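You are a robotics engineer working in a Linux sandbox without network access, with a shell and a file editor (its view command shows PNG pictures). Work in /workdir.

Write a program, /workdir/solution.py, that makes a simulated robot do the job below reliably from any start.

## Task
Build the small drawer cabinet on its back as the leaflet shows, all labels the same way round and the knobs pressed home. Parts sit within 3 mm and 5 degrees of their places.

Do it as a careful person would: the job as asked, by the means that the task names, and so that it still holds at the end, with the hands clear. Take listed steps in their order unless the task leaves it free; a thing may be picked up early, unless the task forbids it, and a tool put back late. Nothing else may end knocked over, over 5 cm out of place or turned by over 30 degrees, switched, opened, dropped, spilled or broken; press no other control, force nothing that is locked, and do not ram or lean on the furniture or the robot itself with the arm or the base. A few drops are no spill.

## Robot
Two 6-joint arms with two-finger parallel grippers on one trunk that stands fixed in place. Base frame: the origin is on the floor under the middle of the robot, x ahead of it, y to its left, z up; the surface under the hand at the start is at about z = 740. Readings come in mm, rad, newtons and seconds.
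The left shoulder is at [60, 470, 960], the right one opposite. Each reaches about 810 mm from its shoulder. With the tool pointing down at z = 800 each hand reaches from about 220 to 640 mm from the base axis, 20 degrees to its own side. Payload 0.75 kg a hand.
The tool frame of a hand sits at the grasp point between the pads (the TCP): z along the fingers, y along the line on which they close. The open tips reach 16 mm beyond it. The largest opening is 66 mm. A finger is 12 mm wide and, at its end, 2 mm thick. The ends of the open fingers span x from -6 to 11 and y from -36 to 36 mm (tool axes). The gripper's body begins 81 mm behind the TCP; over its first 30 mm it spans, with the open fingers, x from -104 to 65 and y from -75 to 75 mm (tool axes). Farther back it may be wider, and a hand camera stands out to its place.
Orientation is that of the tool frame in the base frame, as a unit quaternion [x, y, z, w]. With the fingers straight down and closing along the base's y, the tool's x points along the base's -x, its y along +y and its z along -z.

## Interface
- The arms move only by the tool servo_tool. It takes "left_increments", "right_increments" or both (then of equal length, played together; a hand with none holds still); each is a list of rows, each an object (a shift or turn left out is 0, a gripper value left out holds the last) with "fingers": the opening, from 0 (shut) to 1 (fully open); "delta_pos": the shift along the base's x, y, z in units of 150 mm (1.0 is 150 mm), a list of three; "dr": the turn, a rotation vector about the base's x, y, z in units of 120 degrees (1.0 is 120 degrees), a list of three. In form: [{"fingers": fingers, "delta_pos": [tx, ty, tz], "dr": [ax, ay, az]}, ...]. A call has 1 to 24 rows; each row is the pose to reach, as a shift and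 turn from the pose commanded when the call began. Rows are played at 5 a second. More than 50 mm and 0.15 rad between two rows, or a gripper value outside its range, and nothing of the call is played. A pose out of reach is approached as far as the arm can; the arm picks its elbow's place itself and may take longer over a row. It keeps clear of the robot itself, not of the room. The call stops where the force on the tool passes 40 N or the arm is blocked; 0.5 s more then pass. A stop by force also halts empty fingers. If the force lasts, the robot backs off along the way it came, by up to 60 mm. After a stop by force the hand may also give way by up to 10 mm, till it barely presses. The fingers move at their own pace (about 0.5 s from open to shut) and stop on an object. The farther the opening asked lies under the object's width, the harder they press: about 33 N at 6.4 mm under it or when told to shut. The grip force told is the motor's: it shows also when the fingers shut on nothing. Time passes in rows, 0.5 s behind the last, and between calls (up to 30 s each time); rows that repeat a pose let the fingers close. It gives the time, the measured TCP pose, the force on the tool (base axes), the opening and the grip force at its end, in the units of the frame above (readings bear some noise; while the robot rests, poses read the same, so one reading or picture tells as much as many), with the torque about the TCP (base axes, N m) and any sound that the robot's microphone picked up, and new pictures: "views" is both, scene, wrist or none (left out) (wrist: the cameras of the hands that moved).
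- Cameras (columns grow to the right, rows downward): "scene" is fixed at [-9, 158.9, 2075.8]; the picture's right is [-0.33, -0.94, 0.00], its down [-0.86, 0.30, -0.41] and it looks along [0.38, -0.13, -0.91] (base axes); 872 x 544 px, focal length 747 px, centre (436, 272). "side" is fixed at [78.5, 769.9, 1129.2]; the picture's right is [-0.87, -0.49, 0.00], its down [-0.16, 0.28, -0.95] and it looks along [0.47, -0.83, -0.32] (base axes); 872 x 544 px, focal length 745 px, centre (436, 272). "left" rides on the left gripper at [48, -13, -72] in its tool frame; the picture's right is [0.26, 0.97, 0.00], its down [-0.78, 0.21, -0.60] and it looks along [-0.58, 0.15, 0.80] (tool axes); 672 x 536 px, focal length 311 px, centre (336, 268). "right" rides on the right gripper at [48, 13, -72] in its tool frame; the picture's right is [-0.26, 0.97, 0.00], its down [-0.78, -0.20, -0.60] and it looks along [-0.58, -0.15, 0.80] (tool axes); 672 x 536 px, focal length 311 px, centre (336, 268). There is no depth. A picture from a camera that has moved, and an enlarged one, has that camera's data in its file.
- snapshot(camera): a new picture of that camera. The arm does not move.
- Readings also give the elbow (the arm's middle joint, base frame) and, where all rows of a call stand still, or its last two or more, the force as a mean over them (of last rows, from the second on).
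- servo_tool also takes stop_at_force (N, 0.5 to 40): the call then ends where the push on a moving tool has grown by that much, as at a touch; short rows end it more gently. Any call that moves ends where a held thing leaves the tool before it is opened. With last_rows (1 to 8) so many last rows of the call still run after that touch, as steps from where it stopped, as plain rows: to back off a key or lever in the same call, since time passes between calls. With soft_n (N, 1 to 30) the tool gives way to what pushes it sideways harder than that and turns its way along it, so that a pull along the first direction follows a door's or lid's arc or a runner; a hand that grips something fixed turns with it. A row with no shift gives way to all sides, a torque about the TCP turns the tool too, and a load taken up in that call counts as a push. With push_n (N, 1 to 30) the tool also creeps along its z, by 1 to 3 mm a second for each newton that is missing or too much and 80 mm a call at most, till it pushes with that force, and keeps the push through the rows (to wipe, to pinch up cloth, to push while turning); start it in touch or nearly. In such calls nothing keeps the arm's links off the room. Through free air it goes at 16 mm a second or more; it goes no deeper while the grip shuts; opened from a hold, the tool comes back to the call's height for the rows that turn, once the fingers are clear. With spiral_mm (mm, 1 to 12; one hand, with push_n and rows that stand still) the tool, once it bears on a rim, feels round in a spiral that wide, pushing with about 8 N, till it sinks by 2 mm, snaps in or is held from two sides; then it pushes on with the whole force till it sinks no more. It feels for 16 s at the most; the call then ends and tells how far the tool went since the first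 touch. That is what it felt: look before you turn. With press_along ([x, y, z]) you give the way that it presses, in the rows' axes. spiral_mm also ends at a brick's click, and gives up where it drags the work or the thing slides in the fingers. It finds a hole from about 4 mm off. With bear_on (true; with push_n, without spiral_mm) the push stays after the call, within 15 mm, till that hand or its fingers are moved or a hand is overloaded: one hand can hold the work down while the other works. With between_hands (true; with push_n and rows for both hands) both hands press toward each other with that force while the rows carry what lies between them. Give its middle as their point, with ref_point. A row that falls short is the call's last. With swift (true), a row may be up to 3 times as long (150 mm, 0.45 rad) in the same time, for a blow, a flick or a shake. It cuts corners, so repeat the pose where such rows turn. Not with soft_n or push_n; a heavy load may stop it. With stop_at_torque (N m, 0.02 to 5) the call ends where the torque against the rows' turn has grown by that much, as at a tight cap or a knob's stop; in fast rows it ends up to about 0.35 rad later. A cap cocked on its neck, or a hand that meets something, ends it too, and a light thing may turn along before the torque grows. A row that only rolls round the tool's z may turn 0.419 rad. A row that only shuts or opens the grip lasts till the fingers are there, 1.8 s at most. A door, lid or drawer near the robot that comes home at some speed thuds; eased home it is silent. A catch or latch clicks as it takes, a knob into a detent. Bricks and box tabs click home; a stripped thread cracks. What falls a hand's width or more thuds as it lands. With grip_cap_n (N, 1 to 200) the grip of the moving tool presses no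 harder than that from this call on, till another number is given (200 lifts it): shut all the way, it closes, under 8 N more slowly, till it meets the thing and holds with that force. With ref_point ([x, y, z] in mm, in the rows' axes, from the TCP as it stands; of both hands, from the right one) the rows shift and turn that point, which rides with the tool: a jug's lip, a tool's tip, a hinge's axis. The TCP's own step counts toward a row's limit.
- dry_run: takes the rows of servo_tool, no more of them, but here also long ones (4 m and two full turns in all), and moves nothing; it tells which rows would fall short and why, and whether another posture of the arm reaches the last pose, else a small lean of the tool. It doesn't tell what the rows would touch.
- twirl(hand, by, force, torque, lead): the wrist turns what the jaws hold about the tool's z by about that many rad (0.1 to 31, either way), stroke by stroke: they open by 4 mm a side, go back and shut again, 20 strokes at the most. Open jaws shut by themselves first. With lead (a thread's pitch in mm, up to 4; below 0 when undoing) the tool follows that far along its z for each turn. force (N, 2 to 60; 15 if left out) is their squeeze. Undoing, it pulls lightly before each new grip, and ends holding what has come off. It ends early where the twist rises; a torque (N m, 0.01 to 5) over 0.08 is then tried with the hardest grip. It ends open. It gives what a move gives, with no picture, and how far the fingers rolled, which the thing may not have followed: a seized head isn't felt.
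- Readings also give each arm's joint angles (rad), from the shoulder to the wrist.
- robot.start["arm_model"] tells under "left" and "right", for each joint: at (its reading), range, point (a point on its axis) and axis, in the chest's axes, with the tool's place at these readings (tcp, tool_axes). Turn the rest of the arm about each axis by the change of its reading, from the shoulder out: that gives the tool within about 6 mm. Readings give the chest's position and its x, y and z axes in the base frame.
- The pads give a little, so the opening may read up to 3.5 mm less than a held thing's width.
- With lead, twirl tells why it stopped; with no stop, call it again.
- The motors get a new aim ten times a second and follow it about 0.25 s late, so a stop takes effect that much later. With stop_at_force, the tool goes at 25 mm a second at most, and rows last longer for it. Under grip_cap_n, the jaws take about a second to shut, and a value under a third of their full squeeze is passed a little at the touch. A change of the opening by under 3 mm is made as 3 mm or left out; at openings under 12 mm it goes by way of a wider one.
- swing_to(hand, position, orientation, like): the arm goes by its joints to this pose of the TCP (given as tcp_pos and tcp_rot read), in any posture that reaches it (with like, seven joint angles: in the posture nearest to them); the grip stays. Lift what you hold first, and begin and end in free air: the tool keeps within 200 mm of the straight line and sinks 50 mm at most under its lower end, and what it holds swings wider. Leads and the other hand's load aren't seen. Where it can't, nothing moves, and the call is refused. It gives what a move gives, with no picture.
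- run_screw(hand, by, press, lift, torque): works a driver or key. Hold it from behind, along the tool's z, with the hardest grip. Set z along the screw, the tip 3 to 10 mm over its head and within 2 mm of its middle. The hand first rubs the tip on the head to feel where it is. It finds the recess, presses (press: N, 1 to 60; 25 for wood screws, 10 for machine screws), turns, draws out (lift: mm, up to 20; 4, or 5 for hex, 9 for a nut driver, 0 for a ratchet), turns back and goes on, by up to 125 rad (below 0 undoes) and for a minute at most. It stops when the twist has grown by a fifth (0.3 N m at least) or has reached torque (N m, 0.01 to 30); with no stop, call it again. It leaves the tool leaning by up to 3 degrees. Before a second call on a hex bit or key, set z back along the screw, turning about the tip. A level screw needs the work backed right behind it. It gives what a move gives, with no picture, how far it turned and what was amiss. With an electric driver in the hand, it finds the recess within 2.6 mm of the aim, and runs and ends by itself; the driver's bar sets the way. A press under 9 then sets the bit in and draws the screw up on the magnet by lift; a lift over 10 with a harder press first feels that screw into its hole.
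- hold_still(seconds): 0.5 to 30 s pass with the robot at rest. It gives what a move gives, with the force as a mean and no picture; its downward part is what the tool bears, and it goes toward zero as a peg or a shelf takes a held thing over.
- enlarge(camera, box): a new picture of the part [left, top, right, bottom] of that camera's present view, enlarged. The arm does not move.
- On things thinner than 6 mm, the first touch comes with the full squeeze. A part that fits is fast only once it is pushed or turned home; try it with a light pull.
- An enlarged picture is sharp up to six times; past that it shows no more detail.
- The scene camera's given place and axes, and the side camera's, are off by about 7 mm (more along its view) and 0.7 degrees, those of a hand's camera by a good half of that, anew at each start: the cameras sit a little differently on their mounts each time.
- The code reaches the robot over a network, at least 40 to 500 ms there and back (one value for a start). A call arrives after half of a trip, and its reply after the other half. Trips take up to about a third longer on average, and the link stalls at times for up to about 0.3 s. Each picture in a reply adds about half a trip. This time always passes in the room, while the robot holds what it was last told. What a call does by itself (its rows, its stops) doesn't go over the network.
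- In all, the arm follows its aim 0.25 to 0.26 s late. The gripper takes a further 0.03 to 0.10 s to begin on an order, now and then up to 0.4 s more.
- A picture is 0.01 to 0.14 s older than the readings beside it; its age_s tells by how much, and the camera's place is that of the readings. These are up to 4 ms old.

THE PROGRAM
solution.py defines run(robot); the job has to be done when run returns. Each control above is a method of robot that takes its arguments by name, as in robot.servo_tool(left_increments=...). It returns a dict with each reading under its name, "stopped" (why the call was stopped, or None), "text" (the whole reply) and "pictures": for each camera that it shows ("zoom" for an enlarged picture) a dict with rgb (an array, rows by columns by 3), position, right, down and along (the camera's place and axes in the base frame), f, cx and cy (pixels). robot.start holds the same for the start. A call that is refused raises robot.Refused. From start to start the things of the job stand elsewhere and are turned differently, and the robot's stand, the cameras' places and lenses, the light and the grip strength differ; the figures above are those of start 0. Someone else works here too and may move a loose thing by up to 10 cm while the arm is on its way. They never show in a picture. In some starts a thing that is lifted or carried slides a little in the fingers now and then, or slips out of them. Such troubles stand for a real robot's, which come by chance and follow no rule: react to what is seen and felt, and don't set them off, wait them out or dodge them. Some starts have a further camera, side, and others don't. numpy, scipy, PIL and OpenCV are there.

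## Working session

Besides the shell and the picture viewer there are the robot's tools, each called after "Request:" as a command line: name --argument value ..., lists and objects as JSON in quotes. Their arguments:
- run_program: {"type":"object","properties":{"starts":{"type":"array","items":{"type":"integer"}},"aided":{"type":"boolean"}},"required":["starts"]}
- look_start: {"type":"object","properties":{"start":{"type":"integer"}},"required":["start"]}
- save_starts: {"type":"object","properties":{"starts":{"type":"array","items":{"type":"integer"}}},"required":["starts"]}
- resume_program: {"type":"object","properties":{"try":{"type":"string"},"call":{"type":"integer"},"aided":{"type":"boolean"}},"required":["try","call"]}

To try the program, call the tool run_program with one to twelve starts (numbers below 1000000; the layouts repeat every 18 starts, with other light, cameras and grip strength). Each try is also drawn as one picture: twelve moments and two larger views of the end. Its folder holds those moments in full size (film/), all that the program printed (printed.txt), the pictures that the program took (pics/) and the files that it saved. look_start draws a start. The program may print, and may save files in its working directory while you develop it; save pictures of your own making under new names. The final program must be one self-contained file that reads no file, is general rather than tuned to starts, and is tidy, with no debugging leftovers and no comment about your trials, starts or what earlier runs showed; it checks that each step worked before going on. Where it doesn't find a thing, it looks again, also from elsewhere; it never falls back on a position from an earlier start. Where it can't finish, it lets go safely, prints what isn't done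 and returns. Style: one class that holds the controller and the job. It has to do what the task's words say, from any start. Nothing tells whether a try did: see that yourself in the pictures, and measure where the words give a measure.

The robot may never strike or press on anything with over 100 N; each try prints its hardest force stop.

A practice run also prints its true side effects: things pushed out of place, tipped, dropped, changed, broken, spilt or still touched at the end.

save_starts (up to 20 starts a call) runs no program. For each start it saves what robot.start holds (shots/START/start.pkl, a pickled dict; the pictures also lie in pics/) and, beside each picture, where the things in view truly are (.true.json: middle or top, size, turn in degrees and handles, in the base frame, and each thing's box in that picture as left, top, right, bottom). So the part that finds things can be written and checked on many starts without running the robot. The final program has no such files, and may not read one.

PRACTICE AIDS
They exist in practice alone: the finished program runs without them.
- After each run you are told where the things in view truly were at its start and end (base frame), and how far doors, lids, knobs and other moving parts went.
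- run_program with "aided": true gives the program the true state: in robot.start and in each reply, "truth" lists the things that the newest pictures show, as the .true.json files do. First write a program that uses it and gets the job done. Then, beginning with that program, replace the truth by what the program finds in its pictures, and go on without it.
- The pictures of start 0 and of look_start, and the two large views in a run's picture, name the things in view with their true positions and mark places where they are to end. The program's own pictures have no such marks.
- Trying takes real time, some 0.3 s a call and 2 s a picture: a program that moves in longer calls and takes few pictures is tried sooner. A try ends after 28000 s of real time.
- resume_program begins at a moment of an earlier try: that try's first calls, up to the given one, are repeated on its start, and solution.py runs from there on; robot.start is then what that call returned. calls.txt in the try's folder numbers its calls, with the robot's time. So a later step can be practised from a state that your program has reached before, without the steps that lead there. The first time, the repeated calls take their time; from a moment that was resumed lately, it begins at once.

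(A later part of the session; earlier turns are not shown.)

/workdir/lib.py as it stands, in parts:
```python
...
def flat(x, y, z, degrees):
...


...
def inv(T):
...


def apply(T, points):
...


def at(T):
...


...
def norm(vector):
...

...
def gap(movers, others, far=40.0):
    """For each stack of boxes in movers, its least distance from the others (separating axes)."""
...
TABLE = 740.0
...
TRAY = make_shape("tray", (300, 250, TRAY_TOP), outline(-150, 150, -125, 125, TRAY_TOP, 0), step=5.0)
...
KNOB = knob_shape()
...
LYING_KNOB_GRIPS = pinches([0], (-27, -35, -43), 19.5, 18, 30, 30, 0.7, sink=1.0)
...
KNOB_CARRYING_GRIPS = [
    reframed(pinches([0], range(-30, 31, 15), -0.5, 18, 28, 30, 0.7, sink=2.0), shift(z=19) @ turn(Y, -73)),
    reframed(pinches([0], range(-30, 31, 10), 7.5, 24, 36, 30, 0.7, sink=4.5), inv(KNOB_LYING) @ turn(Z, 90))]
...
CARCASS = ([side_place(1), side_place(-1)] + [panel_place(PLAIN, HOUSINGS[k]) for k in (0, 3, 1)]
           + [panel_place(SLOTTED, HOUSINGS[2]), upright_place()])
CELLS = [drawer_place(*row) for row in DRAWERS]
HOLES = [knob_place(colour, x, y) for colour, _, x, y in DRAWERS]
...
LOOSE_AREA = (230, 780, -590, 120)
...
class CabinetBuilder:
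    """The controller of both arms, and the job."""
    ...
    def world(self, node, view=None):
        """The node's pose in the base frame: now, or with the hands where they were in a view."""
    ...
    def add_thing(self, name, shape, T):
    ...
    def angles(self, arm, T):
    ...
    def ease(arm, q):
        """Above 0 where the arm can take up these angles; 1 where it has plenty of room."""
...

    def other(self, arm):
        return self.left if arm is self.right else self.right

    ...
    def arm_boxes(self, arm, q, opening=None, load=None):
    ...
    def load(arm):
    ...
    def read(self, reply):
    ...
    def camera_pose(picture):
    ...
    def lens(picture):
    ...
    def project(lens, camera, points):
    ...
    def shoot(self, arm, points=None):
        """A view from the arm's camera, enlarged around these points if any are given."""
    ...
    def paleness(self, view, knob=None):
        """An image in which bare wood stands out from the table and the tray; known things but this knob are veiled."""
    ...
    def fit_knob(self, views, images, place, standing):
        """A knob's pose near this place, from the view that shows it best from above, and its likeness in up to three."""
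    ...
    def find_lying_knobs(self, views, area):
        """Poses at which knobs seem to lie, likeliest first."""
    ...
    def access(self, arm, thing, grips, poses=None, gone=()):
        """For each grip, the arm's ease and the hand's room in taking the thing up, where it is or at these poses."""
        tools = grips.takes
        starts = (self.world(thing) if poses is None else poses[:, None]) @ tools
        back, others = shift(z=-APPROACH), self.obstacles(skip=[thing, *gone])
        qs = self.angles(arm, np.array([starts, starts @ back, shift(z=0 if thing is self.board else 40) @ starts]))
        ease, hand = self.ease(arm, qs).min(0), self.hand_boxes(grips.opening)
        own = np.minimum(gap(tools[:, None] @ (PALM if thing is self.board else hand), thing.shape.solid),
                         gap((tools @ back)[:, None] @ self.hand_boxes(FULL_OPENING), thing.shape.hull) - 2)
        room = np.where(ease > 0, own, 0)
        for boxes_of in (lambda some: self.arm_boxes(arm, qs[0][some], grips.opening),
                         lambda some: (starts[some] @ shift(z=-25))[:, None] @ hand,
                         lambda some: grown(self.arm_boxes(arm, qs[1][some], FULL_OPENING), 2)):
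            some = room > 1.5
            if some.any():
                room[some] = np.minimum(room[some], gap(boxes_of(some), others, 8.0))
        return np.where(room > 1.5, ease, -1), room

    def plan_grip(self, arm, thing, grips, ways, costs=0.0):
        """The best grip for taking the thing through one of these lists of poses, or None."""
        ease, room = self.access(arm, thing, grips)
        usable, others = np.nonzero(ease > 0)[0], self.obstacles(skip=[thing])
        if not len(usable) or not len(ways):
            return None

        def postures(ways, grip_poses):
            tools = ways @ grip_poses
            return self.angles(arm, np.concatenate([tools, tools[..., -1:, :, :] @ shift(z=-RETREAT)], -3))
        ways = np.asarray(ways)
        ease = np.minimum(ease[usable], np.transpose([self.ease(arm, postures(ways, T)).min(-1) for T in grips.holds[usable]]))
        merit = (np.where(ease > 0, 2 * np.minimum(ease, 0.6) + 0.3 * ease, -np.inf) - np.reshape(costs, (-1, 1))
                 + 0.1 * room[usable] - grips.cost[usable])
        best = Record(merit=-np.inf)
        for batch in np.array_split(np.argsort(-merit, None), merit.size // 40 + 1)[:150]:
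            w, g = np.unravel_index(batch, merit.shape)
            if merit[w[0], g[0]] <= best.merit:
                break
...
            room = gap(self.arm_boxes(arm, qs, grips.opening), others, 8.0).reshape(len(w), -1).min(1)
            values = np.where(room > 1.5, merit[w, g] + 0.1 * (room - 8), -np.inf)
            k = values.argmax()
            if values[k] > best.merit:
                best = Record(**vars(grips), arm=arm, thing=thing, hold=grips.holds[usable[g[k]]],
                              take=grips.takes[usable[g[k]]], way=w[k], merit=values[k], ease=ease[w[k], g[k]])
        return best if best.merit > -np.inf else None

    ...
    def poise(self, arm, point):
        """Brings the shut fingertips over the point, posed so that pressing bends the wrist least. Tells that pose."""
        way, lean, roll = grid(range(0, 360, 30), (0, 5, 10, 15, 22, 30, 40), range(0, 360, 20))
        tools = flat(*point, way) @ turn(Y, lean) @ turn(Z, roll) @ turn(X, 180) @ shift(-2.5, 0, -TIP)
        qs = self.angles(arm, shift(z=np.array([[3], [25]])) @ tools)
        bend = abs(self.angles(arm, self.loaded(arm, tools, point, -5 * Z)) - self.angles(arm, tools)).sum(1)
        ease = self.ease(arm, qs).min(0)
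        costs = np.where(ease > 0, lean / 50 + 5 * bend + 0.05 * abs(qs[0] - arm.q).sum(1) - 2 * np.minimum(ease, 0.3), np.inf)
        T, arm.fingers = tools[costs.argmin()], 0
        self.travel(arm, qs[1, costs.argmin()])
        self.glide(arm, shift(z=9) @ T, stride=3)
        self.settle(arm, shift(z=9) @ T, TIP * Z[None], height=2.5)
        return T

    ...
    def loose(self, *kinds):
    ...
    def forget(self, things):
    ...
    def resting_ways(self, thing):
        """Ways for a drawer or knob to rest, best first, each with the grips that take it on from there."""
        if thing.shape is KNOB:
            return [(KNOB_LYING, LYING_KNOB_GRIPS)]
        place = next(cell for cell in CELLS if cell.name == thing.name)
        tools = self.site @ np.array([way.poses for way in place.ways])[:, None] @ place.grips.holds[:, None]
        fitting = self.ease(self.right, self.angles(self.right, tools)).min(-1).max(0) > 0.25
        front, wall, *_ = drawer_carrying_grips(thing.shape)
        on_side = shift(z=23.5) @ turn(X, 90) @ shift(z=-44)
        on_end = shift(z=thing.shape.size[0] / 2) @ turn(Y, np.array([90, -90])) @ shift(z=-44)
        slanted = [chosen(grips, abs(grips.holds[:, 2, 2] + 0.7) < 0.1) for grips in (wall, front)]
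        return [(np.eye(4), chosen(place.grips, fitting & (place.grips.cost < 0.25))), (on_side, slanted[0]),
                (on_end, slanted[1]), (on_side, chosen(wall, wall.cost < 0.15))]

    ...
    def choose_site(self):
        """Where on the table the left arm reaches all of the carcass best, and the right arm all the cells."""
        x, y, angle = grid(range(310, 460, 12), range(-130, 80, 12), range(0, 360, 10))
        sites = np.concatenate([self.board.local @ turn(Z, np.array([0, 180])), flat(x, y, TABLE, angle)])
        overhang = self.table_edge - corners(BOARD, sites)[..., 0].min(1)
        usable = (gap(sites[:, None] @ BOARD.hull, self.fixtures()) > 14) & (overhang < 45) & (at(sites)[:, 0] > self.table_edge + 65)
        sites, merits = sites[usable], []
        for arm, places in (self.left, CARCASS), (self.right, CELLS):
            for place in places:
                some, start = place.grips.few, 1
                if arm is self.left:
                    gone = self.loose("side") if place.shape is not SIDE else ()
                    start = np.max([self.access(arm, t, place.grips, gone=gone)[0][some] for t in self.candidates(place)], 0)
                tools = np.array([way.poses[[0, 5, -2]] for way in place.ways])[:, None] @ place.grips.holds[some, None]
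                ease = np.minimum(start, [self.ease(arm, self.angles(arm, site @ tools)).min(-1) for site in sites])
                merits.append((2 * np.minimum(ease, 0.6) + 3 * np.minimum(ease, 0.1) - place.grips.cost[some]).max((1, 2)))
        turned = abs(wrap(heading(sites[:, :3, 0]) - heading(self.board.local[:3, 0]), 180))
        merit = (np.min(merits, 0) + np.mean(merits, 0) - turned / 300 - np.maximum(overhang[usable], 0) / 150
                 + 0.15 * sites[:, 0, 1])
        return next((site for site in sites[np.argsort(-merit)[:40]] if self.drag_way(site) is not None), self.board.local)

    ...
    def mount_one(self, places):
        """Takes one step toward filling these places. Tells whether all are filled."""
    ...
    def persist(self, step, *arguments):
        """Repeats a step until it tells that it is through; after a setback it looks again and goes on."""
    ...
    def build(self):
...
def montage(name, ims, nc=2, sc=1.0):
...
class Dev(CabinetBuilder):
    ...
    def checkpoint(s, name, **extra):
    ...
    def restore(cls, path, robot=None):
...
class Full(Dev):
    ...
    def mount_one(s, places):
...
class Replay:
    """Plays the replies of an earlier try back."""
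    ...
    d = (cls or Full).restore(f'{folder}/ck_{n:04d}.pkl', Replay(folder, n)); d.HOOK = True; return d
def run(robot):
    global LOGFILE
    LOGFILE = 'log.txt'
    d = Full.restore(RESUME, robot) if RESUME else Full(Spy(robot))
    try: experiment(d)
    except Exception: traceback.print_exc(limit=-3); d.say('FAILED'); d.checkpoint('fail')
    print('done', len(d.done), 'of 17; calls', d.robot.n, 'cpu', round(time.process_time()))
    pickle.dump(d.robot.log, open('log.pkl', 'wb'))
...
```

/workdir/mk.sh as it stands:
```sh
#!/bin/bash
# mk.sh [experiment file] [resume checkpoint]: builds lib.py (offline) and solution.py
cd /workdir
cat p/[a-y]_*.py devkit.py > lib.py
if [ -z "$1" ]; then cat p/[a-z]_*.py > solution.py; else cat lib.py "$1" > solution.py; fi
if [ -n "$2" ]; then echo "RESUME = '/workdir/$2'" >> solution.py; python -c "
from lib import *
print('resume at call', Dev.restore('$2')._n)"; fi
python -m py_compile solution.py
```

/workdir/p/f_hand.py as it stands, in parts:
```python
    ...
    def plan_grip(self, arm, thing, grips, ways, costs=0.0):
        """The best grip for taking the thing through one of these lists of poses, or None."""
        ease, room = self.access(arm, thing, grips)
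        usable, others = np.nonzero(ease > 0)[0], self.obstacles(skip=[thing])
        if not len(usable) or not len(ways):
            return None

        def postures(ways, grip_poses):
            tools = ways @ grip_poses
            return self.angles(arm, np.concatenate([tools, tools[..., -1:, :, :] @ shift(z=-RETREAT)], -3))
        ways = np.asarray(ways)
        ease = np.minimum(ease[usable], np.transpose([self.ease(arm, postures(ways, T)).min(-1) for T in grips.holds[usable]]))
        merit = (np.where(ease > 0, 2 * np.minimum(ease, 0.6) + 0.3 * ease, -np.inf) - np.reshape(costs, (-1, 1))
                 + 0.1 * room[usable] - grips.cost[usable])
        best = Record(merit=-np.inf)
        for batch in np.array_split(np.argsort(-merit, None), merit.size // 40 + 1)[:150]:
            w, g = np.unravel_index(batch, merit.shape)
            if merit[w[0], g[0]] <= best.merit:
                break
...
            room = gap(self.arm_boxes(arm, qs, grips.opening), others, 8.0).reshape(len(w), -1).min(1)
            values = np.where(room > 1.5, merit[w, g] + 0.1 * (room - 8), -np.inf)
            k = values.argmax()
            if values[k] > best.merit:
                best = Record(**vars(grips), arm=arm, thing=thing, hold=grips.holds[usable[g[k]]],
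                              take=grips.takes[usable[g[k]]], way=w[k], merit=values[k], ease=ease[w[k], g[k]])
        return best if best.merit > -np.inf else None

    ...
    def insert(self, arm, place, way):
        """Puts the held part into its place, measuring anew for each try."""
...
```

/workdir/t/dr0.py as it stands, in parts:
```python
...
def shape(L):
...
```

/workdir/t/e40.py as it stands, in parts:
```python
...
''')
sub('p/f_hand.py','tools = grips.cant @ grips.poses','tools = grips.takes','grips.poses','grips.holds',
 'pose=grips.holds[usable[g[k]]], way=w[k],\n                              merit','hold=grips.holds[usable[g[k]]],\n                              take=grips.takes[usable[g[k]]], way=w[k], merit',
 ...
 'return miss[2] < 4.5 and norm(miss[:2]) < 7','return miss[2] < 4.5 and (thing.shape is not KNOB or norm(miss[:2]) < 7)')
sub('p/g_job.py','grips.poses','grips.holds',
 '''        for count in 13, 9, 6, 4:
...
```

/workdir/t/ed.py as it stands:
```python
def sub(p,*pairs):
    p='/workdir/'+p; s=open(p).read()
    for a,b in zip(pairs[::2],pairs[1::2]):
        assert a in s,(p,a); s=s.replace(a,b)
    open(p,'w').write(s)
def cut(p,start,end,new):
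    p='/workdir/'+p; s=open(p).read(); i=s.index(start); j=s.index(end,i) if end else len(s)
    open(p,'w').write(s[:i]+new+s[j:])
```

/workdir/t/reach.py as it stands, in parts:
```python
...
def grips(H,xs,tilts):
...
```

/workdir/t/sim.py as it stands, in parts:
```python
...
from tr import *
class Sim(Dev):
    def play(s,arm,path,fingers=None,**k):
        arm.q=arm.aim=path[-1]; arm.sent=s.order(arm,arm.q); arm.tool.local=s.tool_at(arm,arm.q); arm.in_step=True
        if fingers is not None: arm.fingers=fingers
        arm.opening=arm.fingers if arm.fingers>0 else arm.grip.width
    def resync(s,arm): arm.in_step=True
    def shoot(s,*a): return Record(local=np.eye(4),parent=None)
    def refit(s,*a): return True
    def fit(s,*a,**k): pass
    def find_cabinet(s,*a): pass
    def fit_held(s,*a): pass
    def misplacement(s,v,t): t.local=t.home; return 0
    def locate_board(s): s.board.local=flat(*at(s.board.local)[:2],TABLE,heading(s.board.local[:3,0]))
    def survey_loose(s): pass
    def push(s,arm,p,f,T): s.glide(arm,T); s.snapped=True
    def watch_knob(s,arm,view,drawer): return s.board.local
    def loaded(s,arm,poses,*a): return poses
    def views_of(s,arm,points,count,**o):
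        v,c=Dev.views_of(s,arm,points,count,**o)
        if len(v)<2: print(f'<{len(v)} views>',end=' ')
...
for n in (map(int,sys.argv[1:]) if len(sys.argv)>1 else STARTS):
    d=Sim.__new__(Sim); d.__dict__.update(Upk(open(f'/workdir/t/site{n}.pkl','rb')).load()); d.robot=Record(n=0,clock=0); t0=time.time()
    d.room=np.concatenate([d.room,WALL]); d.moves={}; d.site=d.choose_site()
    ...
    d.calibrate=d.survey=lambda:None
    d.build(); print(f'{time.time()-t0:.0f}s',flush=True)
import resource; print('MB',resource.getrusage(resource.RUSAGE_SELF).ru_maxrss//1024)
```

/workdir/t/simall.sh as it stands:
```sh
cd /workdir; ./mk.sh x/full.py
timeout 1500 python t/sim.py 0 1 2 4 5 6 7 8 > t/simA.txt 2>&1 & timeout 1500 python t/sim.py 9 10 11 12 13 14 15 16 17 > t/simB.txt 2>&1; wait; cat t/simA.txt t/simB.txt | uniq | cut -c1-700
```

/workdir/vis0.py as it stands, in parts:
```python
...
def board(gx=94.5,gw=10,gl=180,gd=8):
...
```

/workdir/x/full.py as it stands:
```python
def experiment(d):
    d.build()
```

```bash
cd /workdir && cat > t/e41.py <<'EOF'
import sys; sys.path.insert(0,'/workdir/t')
from ed import *
sub('p/f_hand.py','''            qs = postures(ways[w], grips.holds[usable[g], None]).reshape(-1, 6)
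            room = gap(self.arm_boxes(arm, qs, grips.opening), others, 8.0).reshape(len(w), -1).min(1)
''','''            qs = postures(ways[w], grips.holds[usable[g], None])
            hands = np.concatenate([self.arm_boxes(arm, qs[:, :-1], grips.width), self.arm_boxes(arm, qs[:, -2:], grips.opening)], 1)
            room = gap(hands.reshape(len(w), -1, 4, 4), others, 8.0)
''')
sub('t/sim.py','d.build();','d.build() if not os.environ.get("TB") else tb(d);','class Sim','''def tb(d):
    d.persist(d.place_board)
    for places in CARCASS[:2], CARCASS[2:4], CARCASS[4:5], CARCASS[5:6], CARCASS[6:], CELLS, HOLES:
        try:
            while not d.mount_one(places): pass
        except Setback: traceback.print_exc(limit=-4); d.checkpoint('simfail'); return
class Sim''')
EOF
python t/e41.py; ./mk.sh x/full.py; (TB=1 python t/sim.py 2 > t/simA.txt 2>&1 &  python t/sim.py 5 7 11 > t/simB.txt 2>&1; wait); cat t/simA.txt t/simB.txt | cut -c1-600
```

```text
Traceback (most recent call last):
  File "/workdir/lib.py", line 1919, in mount_one
    self.insert(plan.arm, plan.place, plan.place.ways[plan.way])
    ~~~~~~~~~~~^^^^^^^^^^^^^^^^^^^^^^^^^^^^^^^^^^^^^^^^^^^^^^^^^
  File "/workdir/lib.py", line 1601, in insert
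    if self.latch_in(arm, way, board) if "panel" in thing.name else self.lead_in(arm, place, way, board):
                                                                    ~~~~~~~~~~~~^^^^^^^^^^^^^^^^^^^^^^^^
  File "/workdir/lib.py", line 1577, in lead_in
    self.glide(arm, aim, stride=4 if norm(at(T) - at(self.world(thing))) > 30 else 2, free=False)
    ~~~~~~~~~~^^^^^^^^^^^^^^^^^^^^^^^^^^^^^^^^^^^^^^^^^^^^^^^^^^^^^^^^^^^^^^^^^^^^^^^^^^^^^^^^^^^
  File "/workdir/lib.py", line 748, in glide
    raise Setback(f"out of the {arm.name} arm's reach")
lib.Setback: out of the right arm's reach
2 [334. -22.] -110 9s board*:r1.7/8 side:l1.4/15 side:l2.0/0 plain:l1.7/35 plain:l2.2/0 plain:l1.7/5 slotte:l2.0/15 uprigh:l1.7/10 yellow:r1.9/0 blue d:r1.9/0 green:r1.6/1 red dr:r1.5/10 wide d:r0.3/30 Traceback (most recent call last):
  File "/workdir/t/sim.py", line 7, in tb
    while not d.mount_one(places): pass
              ~~~~~~~~~~~^^^^^^^^
  File "/workdir/lib.py", line 1919, in mount_one
    self.insert(plan.arm, plan.place, plan.place.ways[plan.way])
    ~~~~~~~~~~~^^^^^^^^^^^^^^^^^^^^^^^^^^^^^^^^^^^^^^^^^^^^^^^^^
  File "/workdir/lib.py", line 1601, in insert
    if self.latch_in(arm, way, board) if "panel" in thing.name else self.lead_in(arm, place, way, board):
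                                                                    ~~~~~~~~~~~~^^^^^^^^^^^^^^^^^^^^^^^^
  File "/workdir/lib.py", line 1577, in lead_in
    self.glide(arm, aim, stride=4 if norm(at(T) - at(self.world(thing))) > 30 else 2, free=False)
    ~~~~~~~~~~^^^^^^^^^^^^^^^^^^^^^^^^^^^^^^^^^^^^^^^^^^^^^^^^^^^^^^^^^^^^^^^^^^^^^^^^^^^^^^^^^^^
  File "/workdir/lib.py", line 748, in glide
    raise Setback(f"out of the {arm.name} arm's reach")
lib.Setback: out of the right arm's reach

During handling of the above exception, another exception occurred:

Traceback (most recent call last):
  File "/workdir/t/sim.py", line 41, in <module>
    d.build() if not os.environ.get("TB") else tb(d); print(f'{time.time()-t0:.0f}s',flush=True)
                                               ~~^^^
  File "/workdir/t/sim.py", line 8, in tb
    except Setback: traceback.print_exc(limit=-4); d.checkpoint('simfail'); return
                                                   ~~~~~~~~~~~~^^^^^^^^^^^
  File "/workdir/lib.py", line 2024, in checkpoint
    d = {k: v for k, v in vars(s).items() if k != 'robot'}; d['_n'] = s.robot.n; d['_x'] = extra; d['_truth'] = s.robot.truth
                                                                                                                ^^^^^^^^^^^^^
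AttributeError: 'types.SimpleNamespace' object has no attribute 'truth'
5 [322.  26.] -100 7s knob*:r3.2/0 ->(429,-491) board*:r1.4/8 side:l1.9/10 side:l2.0/0 plain:l2.1/10 plain:l2.2/1 plain:l1.7/0 slotte:l2.1/0 uprigh:l1.7/10 blue d:r1.9/0 yellow:r1.7/10 green:r1.6/15 wide d:r1.5/5 red dr:r1.5/15 knob:r1.8/0 knob:r1.8/15 knob:r1.6/15 knob:r1.2/46 Setback: no knob can be taken up.
Setback: no knob can be taken up.
Setback: no knob can be taken up.
Setback: no knob can be taken up.
Setback: no knob can be taken up.
Setback: no knob can be taken up.
Stopped: no knob can be taken up.
16s
7 [370.  26.] -100 9s knob*:r3.3/0 ->(477,-289) board*:r0.8/15 side:l1.6/15 side:l2.0/0 plain:l2.0/20 plain:l2.2/0 plain:l1.7/0 slotte:l2.1/5 uprigh:l1.7/10 blue d:r1.8/0 yellow:r1.8/5 wide d:r1.7/1 green:r1.5/20 red dr*:r4.5/10 ->(437,-375) red dr:r1.3/25 knob:r1.9/15 knob:r1.5/30 knob:r2.1/0 knob:r1.4/30 knob:r1.2/46 20s
11 [370.  26.] -100 5s board*:r1.9/0 side:l1.7/10 side:l2.0/0 plain:l2.0/20 plain:l2.2/0 plain:l1.7/0 slotte:l2.1/5 uprigh:l1.7/10 yellow:r1.8/5 green:r1.5/15 blue d:r1.1/5 wide d:r0.9/0 red dr*:r4.7/10 ->(457,-315) red dr:r1.3/25 knob:r1.9/15 knob:r1.5/30 knob:r2.1/0 knob:r1.5/30 knob:r1.9/15 16s
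MB 127
```

```bash
cd /workdir && cat > t/e42.py <<'EOF'
import sys; sys.path.insert(0,'/workdir/t')
from ed import *
sub('p/c_arm.py','''    def other(self, arm):''','''    def ease_along(self, arm, qs):
        """The least ease along each list of angles; none where a joint would have to wrap round."""
        return np.where(abs(np.diff(qs, axis=-2)).max((-1, -2)) < 2, self.ease(arm, qs).min(-1), -1)

    def other(self, arm):''')
sub('p/f_hand.py','self.ease(arm, postures(ways, T)).min(-1)','self.ease_along(arm, postures(ways, T))',
 'ease, hand = self.ease(arm, qs).min(0), self.hand_boxes','ease, hand = self.ease_along(arm, np.moveaxis(qs, 0, -2)), self.hand_boxes',
 'ease = self.ease(arm, qs).min(0)\n','ease = self.ease_along(arm, np.moveaxis(qs, 0, -2))\n')
sub('p/g_job.py','self.ease(self.right, self.angles(self.right, tools)).min(-1).max(0)','self.ease_along(self.right, self.angles(self.right, tools)).max(0)',
 'self.ease(arm, self.angles(arm, site @ tools)).min(-1)','self.ease_along(arm, self.angles(arm, site @ tools))')
sub('t/sim.py','Record(n=0,clock=0)','Record(n=0,clock=0,truth=None)')
EOF
python t/e42.py; ./mk.sh x/full.py; cat > t/g3.py <<'EOF'
import sys; sys.path.insert(0,'/workdir')
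from lib import *
d=Dev.restore('t/site5.pkl'); d.board.local=flat(322,26,TABLE,-100)
d.forget(d.loose('drawer','side','plain panel','slotted panel','upright'))
for p in CARCASS+CELLS+HOLES[:3]:
    t=d.add_thing(p.name,p.shape,p.ways[0].home); t.parent=d.board
k=d.loose('knob')[-1]; print(k.local.round(2),apply(inv(d.tray.local),at(k.local)),gap(k.local@KNOB.hull[None],d.tray.local@TRAY.hull))
arm=d.right
for G in [LYING_KNOB_GRIPS]+KNOB_CARRYING_GRIPS:
    qs=d.angles(arm,k.local@G.takes); print(d.access(arm,k,G)[0].round(1),d.ease(arm,qs).round(1))
    for o in d.things:
        g=gap(d.arm_boxes(arm,qs,G.opening),d.world(o)@o.shape.hull)
        if o is not k and g.min()<2: print('  ',o.name,g.round())
import json
for n in 0,2,4,5,7,8,15:
    T={}
    for f in glob.glob(f'/workdir/shots/{n}/pics/*.true.json'):
        for t in json.load(open(f))['things']: T[(t['name'],tuple(t['centre']))]=t
    print(n,[(k[0][:4],k[1]) for k in T if 'knob' in k[0] or 'tray' in k[0]])
EOF
python t/g3.py
```

```text
[[  -0.14   -0.87   -0.46  379.3 ]
 [   0.26   -0.49    0.84 -170.04]
 [  -0.96    0.      0.29  744.19]
 [   0.      0.      0.      1.  ]] [[-35.17 124.25   4.25]] [-6.98]
[-1. -1. -1. -1. -1. -1.] [0.7 0.7 1.  0.9 1.  1. ]
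   board [  6. -14.  12.   8.  15.  13.]
   tray [-0.  0. -1. -0. -1. -0.]
   side [-43. -47. -40. -37. -34. -27.]
   plain panel [-29. -29. -25. -29. -14. -19.]
   plain panel [-11. -35.   7. -32.  14. -27.]
   slotted panel [-23. -18. -23. -18. -20. -17.]
   wide drawer [ -6. -28.  14. -26.  20. -20.]
   blue drawer [-26. -53. -21. -53. -14. -53.]
   yellow drawer [-39. -46. -26. -32. -16. -19.]
   knob [-19. -26.   4.  -4.  27. -12.]
[-1. -1. -1. -1. -1. -1. -1. -1. -1. -1.] [1. 1. 1. 1. 1. 1. 1. 1. 1. 1.]
   tray [-6. -5. -4. -3. -1. -1. -1.  0. -1. -0.]
   side [ 39.  40.  19.  29.   1.  13. -19. -14. -34. -26.]
   plain panel [ 40.  40.  26.  36.  19.  16.   3.   0. -15. -18.]
   plain panel [ 40.  40.  40.  40.  40.  13.  33.  -7.  14. -26.]
   slotted panel [ 40.  40.  40.  40.  25.  13.  -1. -13. -20. -17.]
   wide drawer [ 40.  40.  40.  40.  40.  18.  40.  -0.  21. -20.]
   blue drawer [ 40.  40.  40.  40.  31.  13.   6. -21. -13. -53.]
   yellow drawer [ 40.  40.  29.  37.  11.  13.  -9. -10. -16. -20.]
   knob [ 40.  40.  40.  40.  40.  14.  40. -18.  27. -12.]
[-1. -1. -1. -1. -1. -1. -1. -1. -1. -1. -1. -1. -1. -1.] [0.5 0.3 1.  0.3 1.  0.4 1.  0.5 1.  0.9 0.5 0.4 0.  0. ]
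   tray [-11. -11. -11. -10. -10.  -9.  -8.  -8.  -9. -10. -10. -11. -11. -11.]
   side [-22. -22. -21. -17.  -9.  -6.   1.   4.  10.  13.  20.  22.  29.  31.]
   plain panel [-14. -14. -10.  -5.   4.   6.  13.  16.  26.  33.  37.  38.  40.  40.]
   yellow drawer [-7. -7. -7. -7. -0.  3. 11. 13. 20. 20. 29. 29. 38. 40.]
0 [('wood', (328.0, -68.0, 748.0)), ('wood', (338.0, -250.0, 758.0)), ('wood', (337.0, -300.0, 758.0))]
2 [('wood', (302.0, -236.0, 752.0)), ('wood', (332.0, -295.0, 758.0)), ('wood', (332.0, -345.0, 758.0))]
4 [('wood', (301.0, -187.0, 748.0)), ('wood', (335.0, -240.0, 758.0)), ('wood', (333.0, -290.0, 758.0))]
5 [('wood', (370.0, -161.0, 753.0)), ('wood', (291.0, -123.0, 748.0)), ('wood', (282.0, -295.0, 758.0))]
7 [('wood', (332.0, -195.0, 758.0)), ('wood', (326.0, -72.0, 748.0)), ('wood', (332.0, -295.0, 758.0))]
8 [('wood', (611.0, -135.0, 748.0)), ('wood', (295.0, -173.0, 749.0)), ('wood', (332.0, -295.0, 758.0))]
15 [('wood', (332.0, -195.0, 758.0)), ('wood', (301.0, -303.0, 753.0)), ('wood', (332.0, -295.0, 758.0))]
```

```bash
cd /workdir && cat > t/g4.py <<'EOF'
import sys; sys.path.insert(0,'/workdir')
from lib import *
import json
ims=[]
for run,c in (('046_start5',(370,-161,753)),('039_start2',(302,-236,752)),('039_start15',(301,-303,753)),('039_start4',(301,-187,748)),('039_start8',(295,-173,749))):
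    L=[]
    for f in glob.glob(f'runs/{run}/pics/*.json'):
        if 'true' in f: continue
        j=json.load(open(f))
        if 'position' not in j: print(j.keys()); break
        cam=CabinetBuilder.camera_pose(j); K=CabinetBuilder.lens(j); p=CabinetBuilder.project(K,cam,np.array([c],float))[0]
        if (p>60).all() and (p<(610,330)).all() and (inv(cam)@np.r_[c,1])[2]>0: L.append((norm(at(cam)-c),f,p))
    for d,f,p in sorted(L)[:3]:
        im=cv2.imread(f[:-5]+'.png')[...,::-1]; x,y=p.astype(int); ims.append(cv2.resize(im[y-55:y+55,x-55:x+55],None,fx=3,fy=3,interpolation=cv2.INTER_CUBIC)); print(run,round(d),f[-14:])
montage('v/g4.png',ims,3)
EOF
python t/g4.py; ls runs/046_start5/pics | head -5
```

```text
046_start5 176 108_right.json
046_start5 251 058_right.json
046_start5 264 164_right.json
039_start2 316 043_right.json
039_start2 317 082_right.json
039_start2 332 /025_left.json
039_start15 310 085_right.json
039_start15 339 087_right.json
039_start15 344 000_right.json
039_start4 325 082_right.json
039_start4 382 054_right.json
039_start4 401 084_right.json
039_start8 317 080_right.json
039_start8 320 039_right.json
039_start8 322 117_right.json
000_left.json
000_left.png
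000_right.json
000_right.png
000_scene.json
```

View /workdir/v/g4.png

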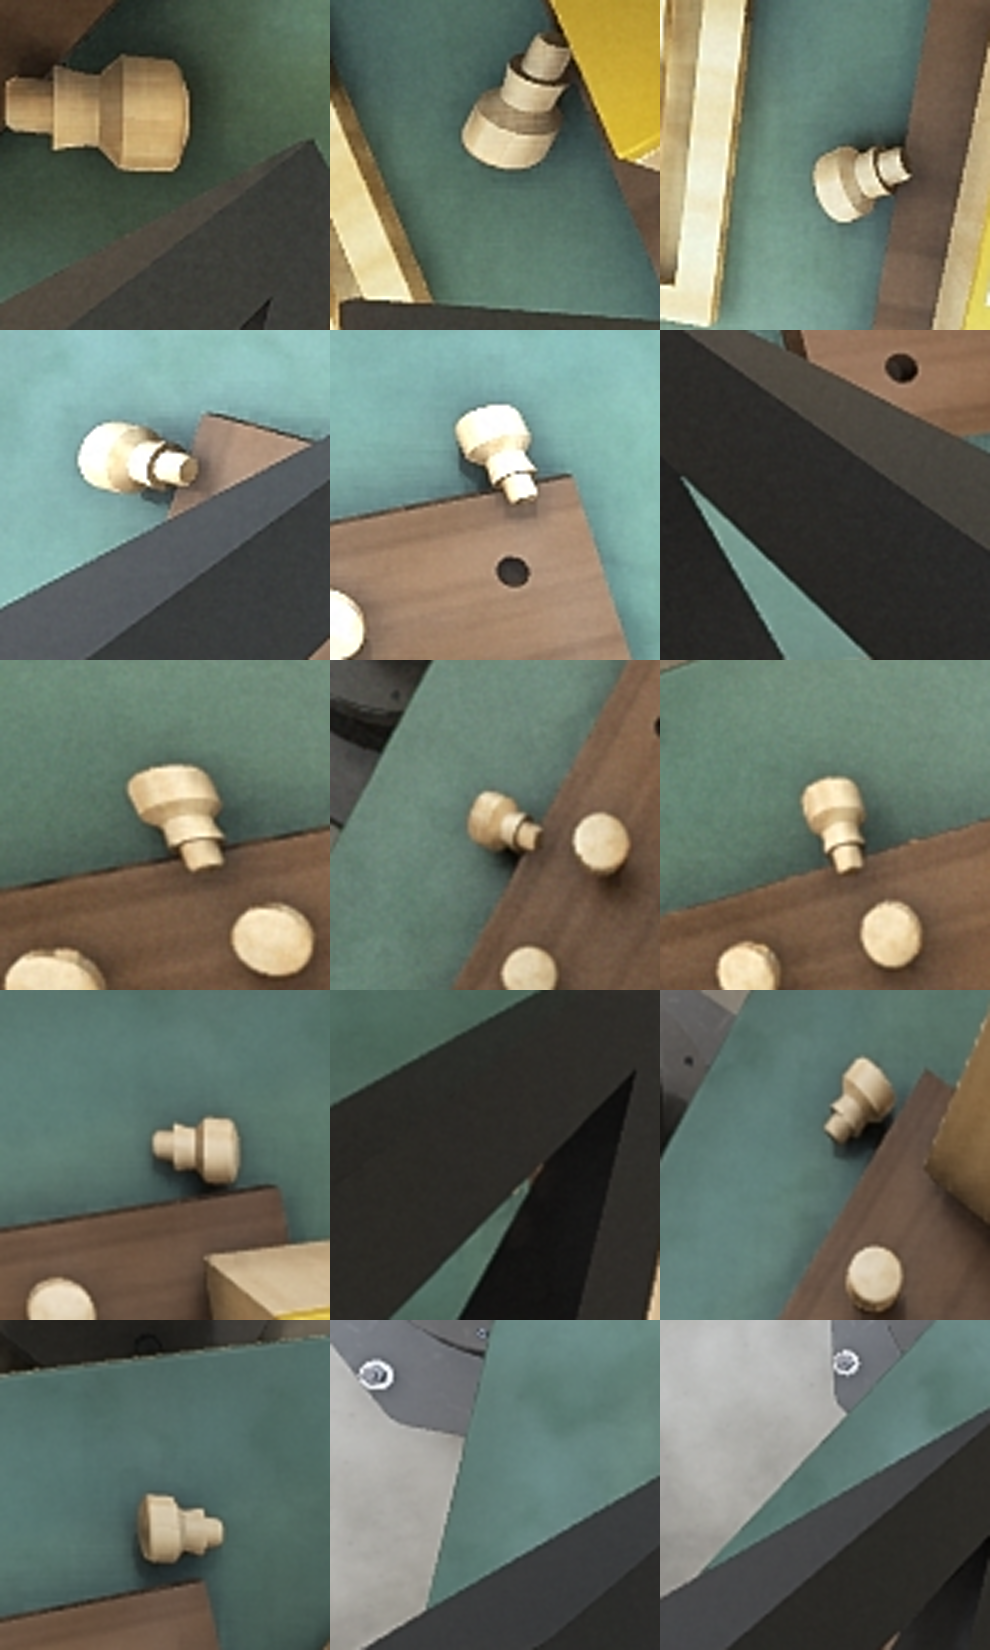

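```bash
cd /workdir && ls -t t/k*.py | head -20 | tr '\n' ' '; grep -l find_lying_knobs t/*.py; cat x/survey.py; ls runs/039_start2 runs/040_start8 | head -40 | tr '\n' ' '; cat t/r1.py; grep -n "knob\|RECOVER\|press\|STOPPED" runs/046_start7/log.txt | cut -c1-150 | tail -52
```

```text
t/k12.py t/k10.py t/k11.py t/k9.py t/k8.py t/k6.py t/k5.py t/k4.py t/k3.py t/k2.py t/kn1.py t/kn0.py t/kn1.py
t/plan1.py
def experiment(d):
    d.calibrate()
    V=[]
    for arm,v in d.album:
        old=v.local; v.local=d.tool_at(arm,v.told+arm.offsets)@arm.mount
        q=v.told+arm.offsets; v.screens=grown(np.concatenate([np.delete(d.arm_boxes(arm,q),-4,0),v.screens[len(v.screens)//2:]]),0.5)
        V.append(v)
    d.album=[]
    r=d.solve_calibration(); d.say('cal',len(d.sightings),abs(r).max(),at(d.board.local))
    R=d.look_round(d.right,[(340,-120),(350,-300),(480,-420),(500,-290),(640,-320),(570,-180)])
    L=d.look_round(d.left,[(470,230)]*3)
    d.checkpoint('survey',cal=[strip(v) for v in V],right=[strip(v) for v in R],left=[strip(v) for v in L])
    montage('survey.png',[v.rgb for v in R+L],3,0.8)
runs/039_start2: calls.txt ck_0052.pkl ck_fail.pkl film film.png log.pkl log.txt pics printed.txt solution.py  runs/040_start8: calls.txt ck_0048.pkl ck_fail.pkl film film.png log.pkl log.txt pics printed.txt solution.py import sys; sys.path.insert(0,'/workdir')
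from lib import *
ims=[]
class R(Full):
    def fit(s,views,things,free,rounds=NEAR,hiding=None):
        r=Full.fit(s,views,things,free,rounds,hiding)
        if s.right.held is not None and s.right.held.shape is KNOB and things[0].shape is KNOB and len(things)==2:
            print(s.robot.n,[round(t.match,2) for t in things],len(views))
            if things[0].match<0.7:
                for v in (views+views)[:3]: ims.append(s.draw(v,things))
        return r
for n in 805,905,1024:
    d=replay('runs/046_start7',n,R)
    try: d.persist(d.mount_one,HOLES) if n==1024 else d.mount_one(HOLES)
    except (EOFError,Setback,AssertionError) as e: print('end',repr(e))
montage('v/r1.png',ims,3,0.7)
3:[74 t=230]   refit knob True 0.91 [-0.  -0.6 -0.  -1.1 -0.   0.3]
6:[74 t=230] take knob right merit 3.3 lean 0 [324. -87. 744.] for -
7:[76 t=247]   refit knob True 0.86 [ 0.  -0.4  0.1 -0.4  0.   0.1]
55:[300 t=798] CK RECOVER
127:[573 t=1444] CK RECOVER
128:[589 t=1478]   refit knob False 0.35 [0. 0. 0. 0. 0. 0.]
129:[591 t=1483]   refit knob False 0.0 [0. 0. 0. 0. 0. 0.]
150:[637] STOPPED stopped in row 7 (right hand): the held thing left the tool; the commanded pose is now the measured one
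151:[637 t=1604] CK RECOVER
172:[694 t=1739] CK RECOVER
173:[710 t=1770]   refit knob False 0.0 [0. 0. 0. 0. 0. 0.]
206:[805 t=2005] take knob right merit 1.9 lean 15 [ 333. -198.  746.] for [  0. -54.  94.]
207:[808 t=2016]   refit knob True 0.72 [-0.2  1.2  0.   0.   0.   0. ]
213:[865 t=2135]   press True
215:[865 t=2135] take knob right merit 1.5 lean 30 [ 333. -299.  746.] for [-47.   0.  94.]
216:[868 t=2144]   refit knob True 0.78 [0.5 0.7 0.  0.  0.  0. ]
220:[905 t=2222]   press True
222:[905 t=2222] take knob right merit 2.0 lean 0 [ 333. -349.  746.] for [47.  0. 94.]
223:[907 t=2227]   refit knob True 0.76 [-0.5 -0.3  0.   0.   0.   0. ]
231:[990] STOPPED stopped in row 4 (right hand): the force on the tool passed its limit at 40 N (the readings are from after the stop); the commanded 
234:[1001 t=2420]   press False
235:[1001 t=2420] CK RECOVER
236:[1018 t=2452]   refit knob False 0.0 [0. 0. 0. 0. 0. 0.]
237:[1021 t=2462]   refit knob False 0.46 [0. 0. 0. 0. 0. 0.]
238:[1024 t=2474]   refit knob False 0.4 [0. 0. 0. 0. 0. 0.]
241:[1024 t=2474] take knob right merit 2.0 lean 15 [ 331. -400.  746.] for [47.  0. 94.]
242:[1027 t=2485]   refit knob True 0.73 [0.4 0.2 0.  0.  0.  0. ]
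245:[1046 t=2522] CK RECOVER
250:[1095 t=2616]   press False
251:[1095 t=2616] CK RECOVER
254:[1110 t=2644] CK RECOVER
255:[1127 t=2678]   refit knob False 0.4 [0. 0. 0. 0. 0. 0.]
256:[1130 t=2687]   refit knob False 0.48 [0. 0. 0. 0. 0. 0.]
257:[1132 t=2689]   refit knob False 0.46 [0. 0. 0. 0. 0. 0.]
260:[1132 t=2689] CK RECOVER
261:[1149 t=2722]   refit knob False 0.41 [0. 0. 0. 0. 0. 0.]
262:[1151 t=2727]   refit knob False 0.43 [0. 0. 0. 0. 0. 0.]
263:[1154 t=2738]   refit knob False 0.46 [0. 0. 0. 0. 0. 0.]
```

```bash
cd /workdir && sed -n '1,14p;55,58p;127,131p;235,242p' runs/046_start7/log.txt | cut -c1-330; python t/lg.py 046_start7 76 100 | grep -i wooden | cut -c1-250;  python t/lg.py 046_start7 100 1200 | grep -io "^[0-9]* \|wooden kn[^/]*" | tr -d '\n' | grep -o "[0-9]* wooden kn[^]]*]" | tr '\n' ';'
```

```text
[50 t=147] calibrated 16 [True, True] [475.   3. 740.] 89.0
[50 t=147] CK cal
[74 t=230]   refit knob True 0.91 [-0.  -0.6 -0.  -1.1 -0.   0.3]
[74 t=230] loose: blu(548,-214,1.0) red(580,-309,1.0) gre(396,-358,1.0) yel(406,-212,1.0) wid(541,-404,1.0) kno(333,-399,1.0) kno(333,-349,1.0) kno(333,-299,1.0) kno(334,-199,1.0) kno(324,-87,0.3)
[74 t=230] CK board
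[74 t=230] take knob right merit 3.3 lean 0 [324. -87. 744.] for -
[76 t=247]   refit knob True 0.86 [ 0.  -0.4  0.1 -0.4  0.   0.1]
[82 t=257]   taken: open 16.5 moved [ 0.7 -0.2  1.2 -0.4 -0.3  0.1]
[83 t=260] set down [ 477. -289.  756.] [-0.   -0.96  0.29]
[89 t=277] board False [475.   3. 740.] -91.0 site [370.  26. 740.] -100.0
[89 t=277] CK board
[89 t=277] take board right merit 0.5 lean 0 [475.   3. 740.] for -
[91 t=282]   refit board True 1.0 [-0.4  0.3 -0.4  0.   0.   0. ]
[94 t=288]   taken: open 10.4 moved [-0.4  0.8 -0.3  0.1  0.2  0.1]
[300 t=798] CK RECOVER
[314 t=829]   watch: board [ 1.8 -0.2 -0.1 -0.1 -0.  -0.2] held [-2.4  1.3 -0.8  0.1 -0.9  0.2] 0.87 662
[328 t=877]   latch_in True [ 1.5 -0.9  2.7  0.1  0.6  0.2]
[332 t=883]   misplaced 1.7 0.95 135 [ 0.2  0.1 -1.5 -0.1 -0.1 -0. ]
[573 t=1444] CK RECOVER
[589 t=1478]   refit knob False 0.35 [0. 0. 0. 0. 0. 0.]
[591 t=1483]   refit knob False 0.0 [0. 0. 0. 0. 0. 0.]
[591 t=1483] loose: gre(417,-227,1.0) kno(331,-399,1.0) kno(333,-350,1.0) kno(333,-299,1.0) kno(333,-199,1.0)
[591 t=1483] CK 11 done
[1001 t=2420] CK RECOVER
[1018 t=2452]   refit knob False 0.0 [0. 0. 0. 0. 0. 0.]
[1021 t=2462]   refit knob False 0.46 [0. 0. 0. 0. 0. 0.]
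[1024 t=2474]   refit knob False 0.4 [0. 0. 0. 0. 0. 0.]
[1024 t=2474] loose: kno(331,-400,1.0)
[1024 t=2474] CK 14 done
[1024 t=2474] take knob right merit 2.0 lean 15 [ 331. -400.  746.] for [47.  0. 94.]
[1027 t=2485]   refit knob True 0.73 [0.4 0.2 0.  0.  0.  0. ]
83 servo 260 r [327.2 -68.1 797. ] F[ 1.  1. -4.] o16.5 lag[ -1. -38.  -8.   1.  -1.  -6.] wooden kn[325. -72. 787.]/
84 servo 264  wooden kn[ 407. -201.  896.]/
85 servo 269 r [ 474.7 -307.1  796.5] F[-1.  1.  2.] o16.5 lag[ 1. -5. -5. -2. -0.  7.] wooden kn[ 475. -298.  785.]/
86 servo 271 r [ 476.5 -305.5  782.4] F[-6. -3.  2.] o16.5 lag[ 4. -8. -7. -4. -7.  6.] wooden kn[ 477. -297.  772.]/
87 servo 273 r [ 475.  -305.4  770.7] F[-1. -1.  4.] o16.5 lag[ 1. -7. -1.  4.  1. -2.] wooden kn[ 475. -297.  760.]/
627 wooden kn[ 478. -294.  760.];664 wooden kn[ 483. -293.  760.];665 wooden kn[ 487. -292.  760.];688 wooden kn[ 490. -292.  761.];689 wooden kn[ 495. -293.  761.];815 wooden kn[ 331. -194.  820.];816 wooden kn[316.  39. 878.];817 wooden kn[316.  41. 863.];823 wooden kn[315.  41. 861.];827 wooden kn[314.  41. 869.];828 wooden kn[314.  38. 857.];829 wooden kn[312.  39. 852.];833 wooden kn[317.  37. 852.];834 wooden kn[316.  39. 852.];835 wooden kn[315.  43. 852.];837 wooden kn[313.  44. 866.];838 wooden kn[313.  41. 879.];839 wooden kn[311.  41. 863.];845 wooden kn[311.  40. 861.];848 wooden kn[309.  40. 868.];849 wooden kn[315.  46. 858.];850 wooden kn[314.  46. 851.];851 wooden kn[315.  44. 849.];854 wooden kn[314.  46. 848.];856 wooden kn[314.  48. 847.];873 wooden kn[ 330. -295.  817.];874 wooden kn[300. -93. 917.];875 wooden kn[371.  72. 876.];876 wooden kn[377.  77. 864.];885 wooden kn[378.  79. 872.];886 wooden kn[377.  78. 858.];887 wooden kn[377.  76. 849.];892 wooden kn[376.  80. 848.];903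 wooden kn[377.  80. 846.];976 wooden kn[377.  82. 846.];
```

```bash
cd /workdir && python - <<'EOF'
import sys; sys.path.insert(0,'/workdir/t')
from ed import *
sub('devkit.py','def run(robot):','''def views_from(folder, d, a, b, name=None):
    """The views of calls a..b of a try, with d's calibration."""
    out, last, keep = [], None, d.robot
    for e in Replay(folder, 0).log:
        if 'refused' in e: continue
        if 'left_tcp_pos' in e['r']: last = e['r']
        for c, p in e['pics'].items():
            if a <= e['n'] <= b:
                d.read(last); pic = dict(p, rgb=cv2.imread(p['file'])[..., ::-1].copy())
                arm = min(d.arms, key=lambda x: norm(at(x.tool.local) - p['position']))
                d.robot = Record(snapshot=lambda camera: dict(pictures={camera: pic})); v = d.shoot(arm); v.n = e['n']
                if name in (None, arm.name): out.append(v)
    d.robot = keep
    return out
def run(robot):''')
EOF
./mk.sh x/full.py; cat > t/g5.py <<'EOF'
import sys; sys.path.insert(0,'/workdir')
from lib import *
d=Dev.restore('runs/046_start7/ck_1024.pkl'); V=views_from('runs/046_start7',d,1002,1024); print([v.n for v in V])
d.forget(d.loose('knob'))
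ims=[]
for v in V[1:7]:
    p=d.paleness(v); ims+=[v.rgb,cv2.applyColorMap(np.clip(np.nan_to_num(p,nan=-1)*100+80,0,255).astype(np.uint8),cv2.COLORMAP_JET)[...,::-1]]
montage('v/g5.png',ims,4,0.6)
print([at(T).round() for T in d.find_lying_knobs(V[1:7],LOOSE_AREA)])
print(d.fit_knob(V[1:7],[d.paleness(v) for v in V[1:7]],np.array([495,-293,752.]),False))
EOF
python t/g5.py
```

```text
[1003, 1005, 1007, 1009, 1011, 1013, 1015, 1018, 1021, 1024]
[array([ 322., -415.,  756.]), array([ 494., -288.,  756.]), array([ 703., -152.,  744.]), array([ 324., -200.,  756.]), array([ 243., -172.,  744.])]
(array([[   0.02,    1.  ,    0.06,  494.59],
       [  -0.29,    0.06,   -0.95, -287.76],
       [  -0.96,    0.  ,    0.29,  756.19],
       [   0.  ,    0.  ,    0.  ,    1.  ]]), np.float32(0.77572435))
```

View /workdir/v/g5.png

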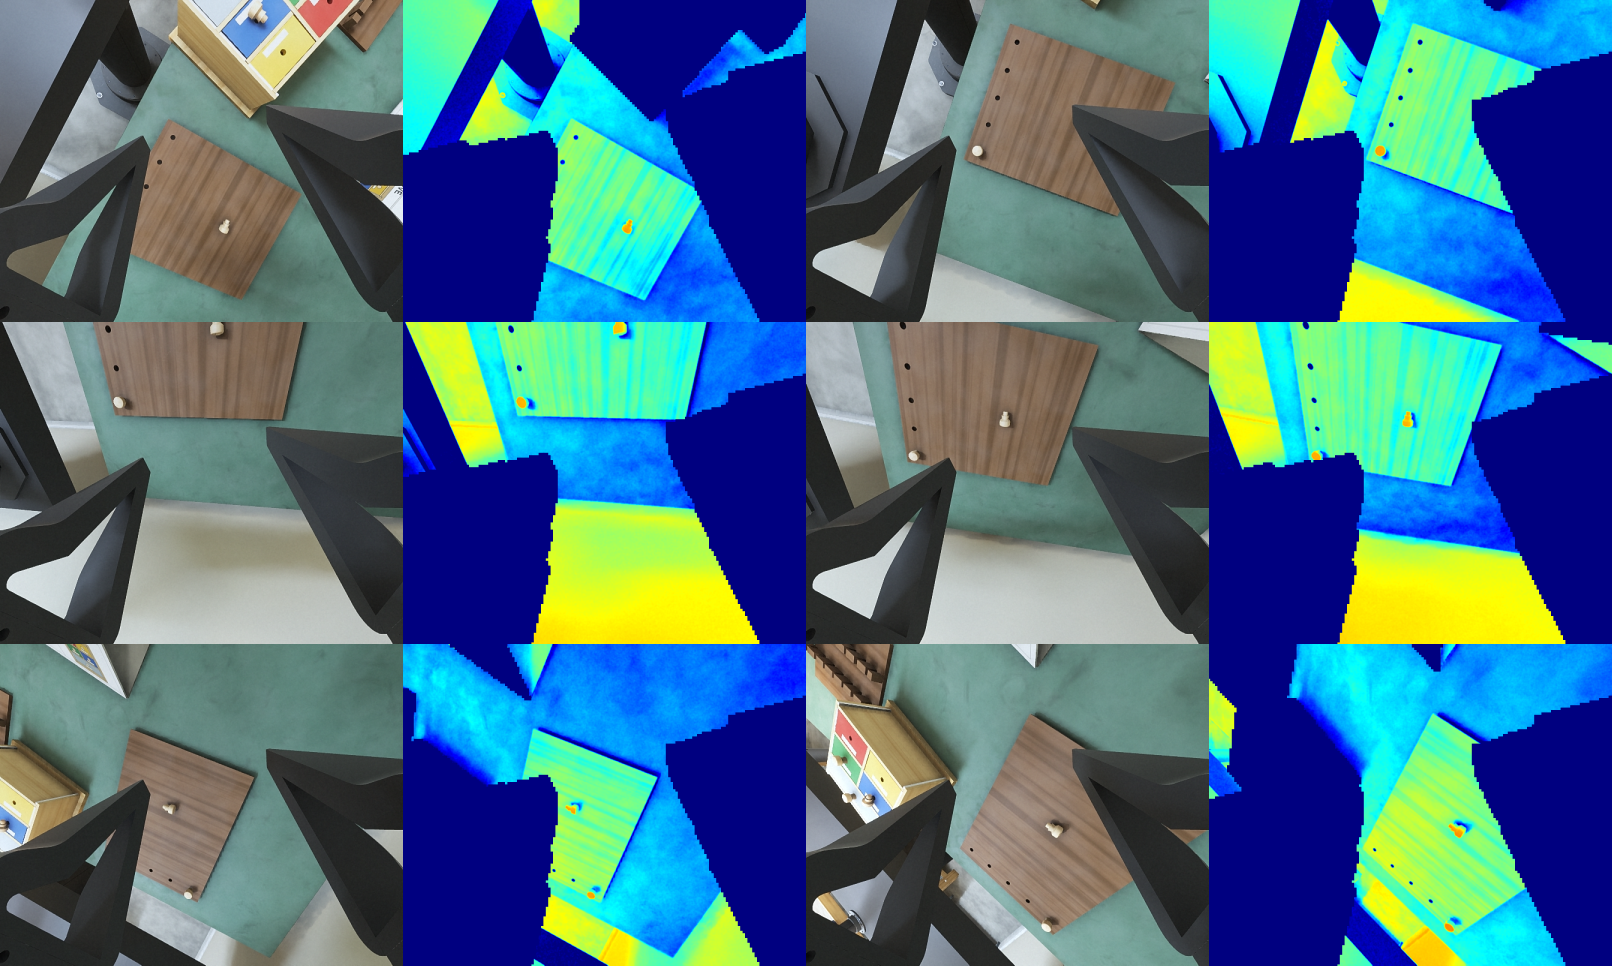

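```bash
cd /workdir && cat >> t/g5.py <<'EOF'
montage('v/g5b.png',[v.rgb for v in V[7:]],3,0.7)
for v in V[7:]: print(at(v.local).round(), d.project(v.lens,v.local,np.array([[495,-293,761.]])).round())
EOF
python t/g5.py | tail -3
```

```text
[ 334. -422. 1029.] [[185. 328.]]
[ 660. -250.  989.] [[218. 488.]]
[ 319. -198. 1027.] [[ 338. -199.]]
```

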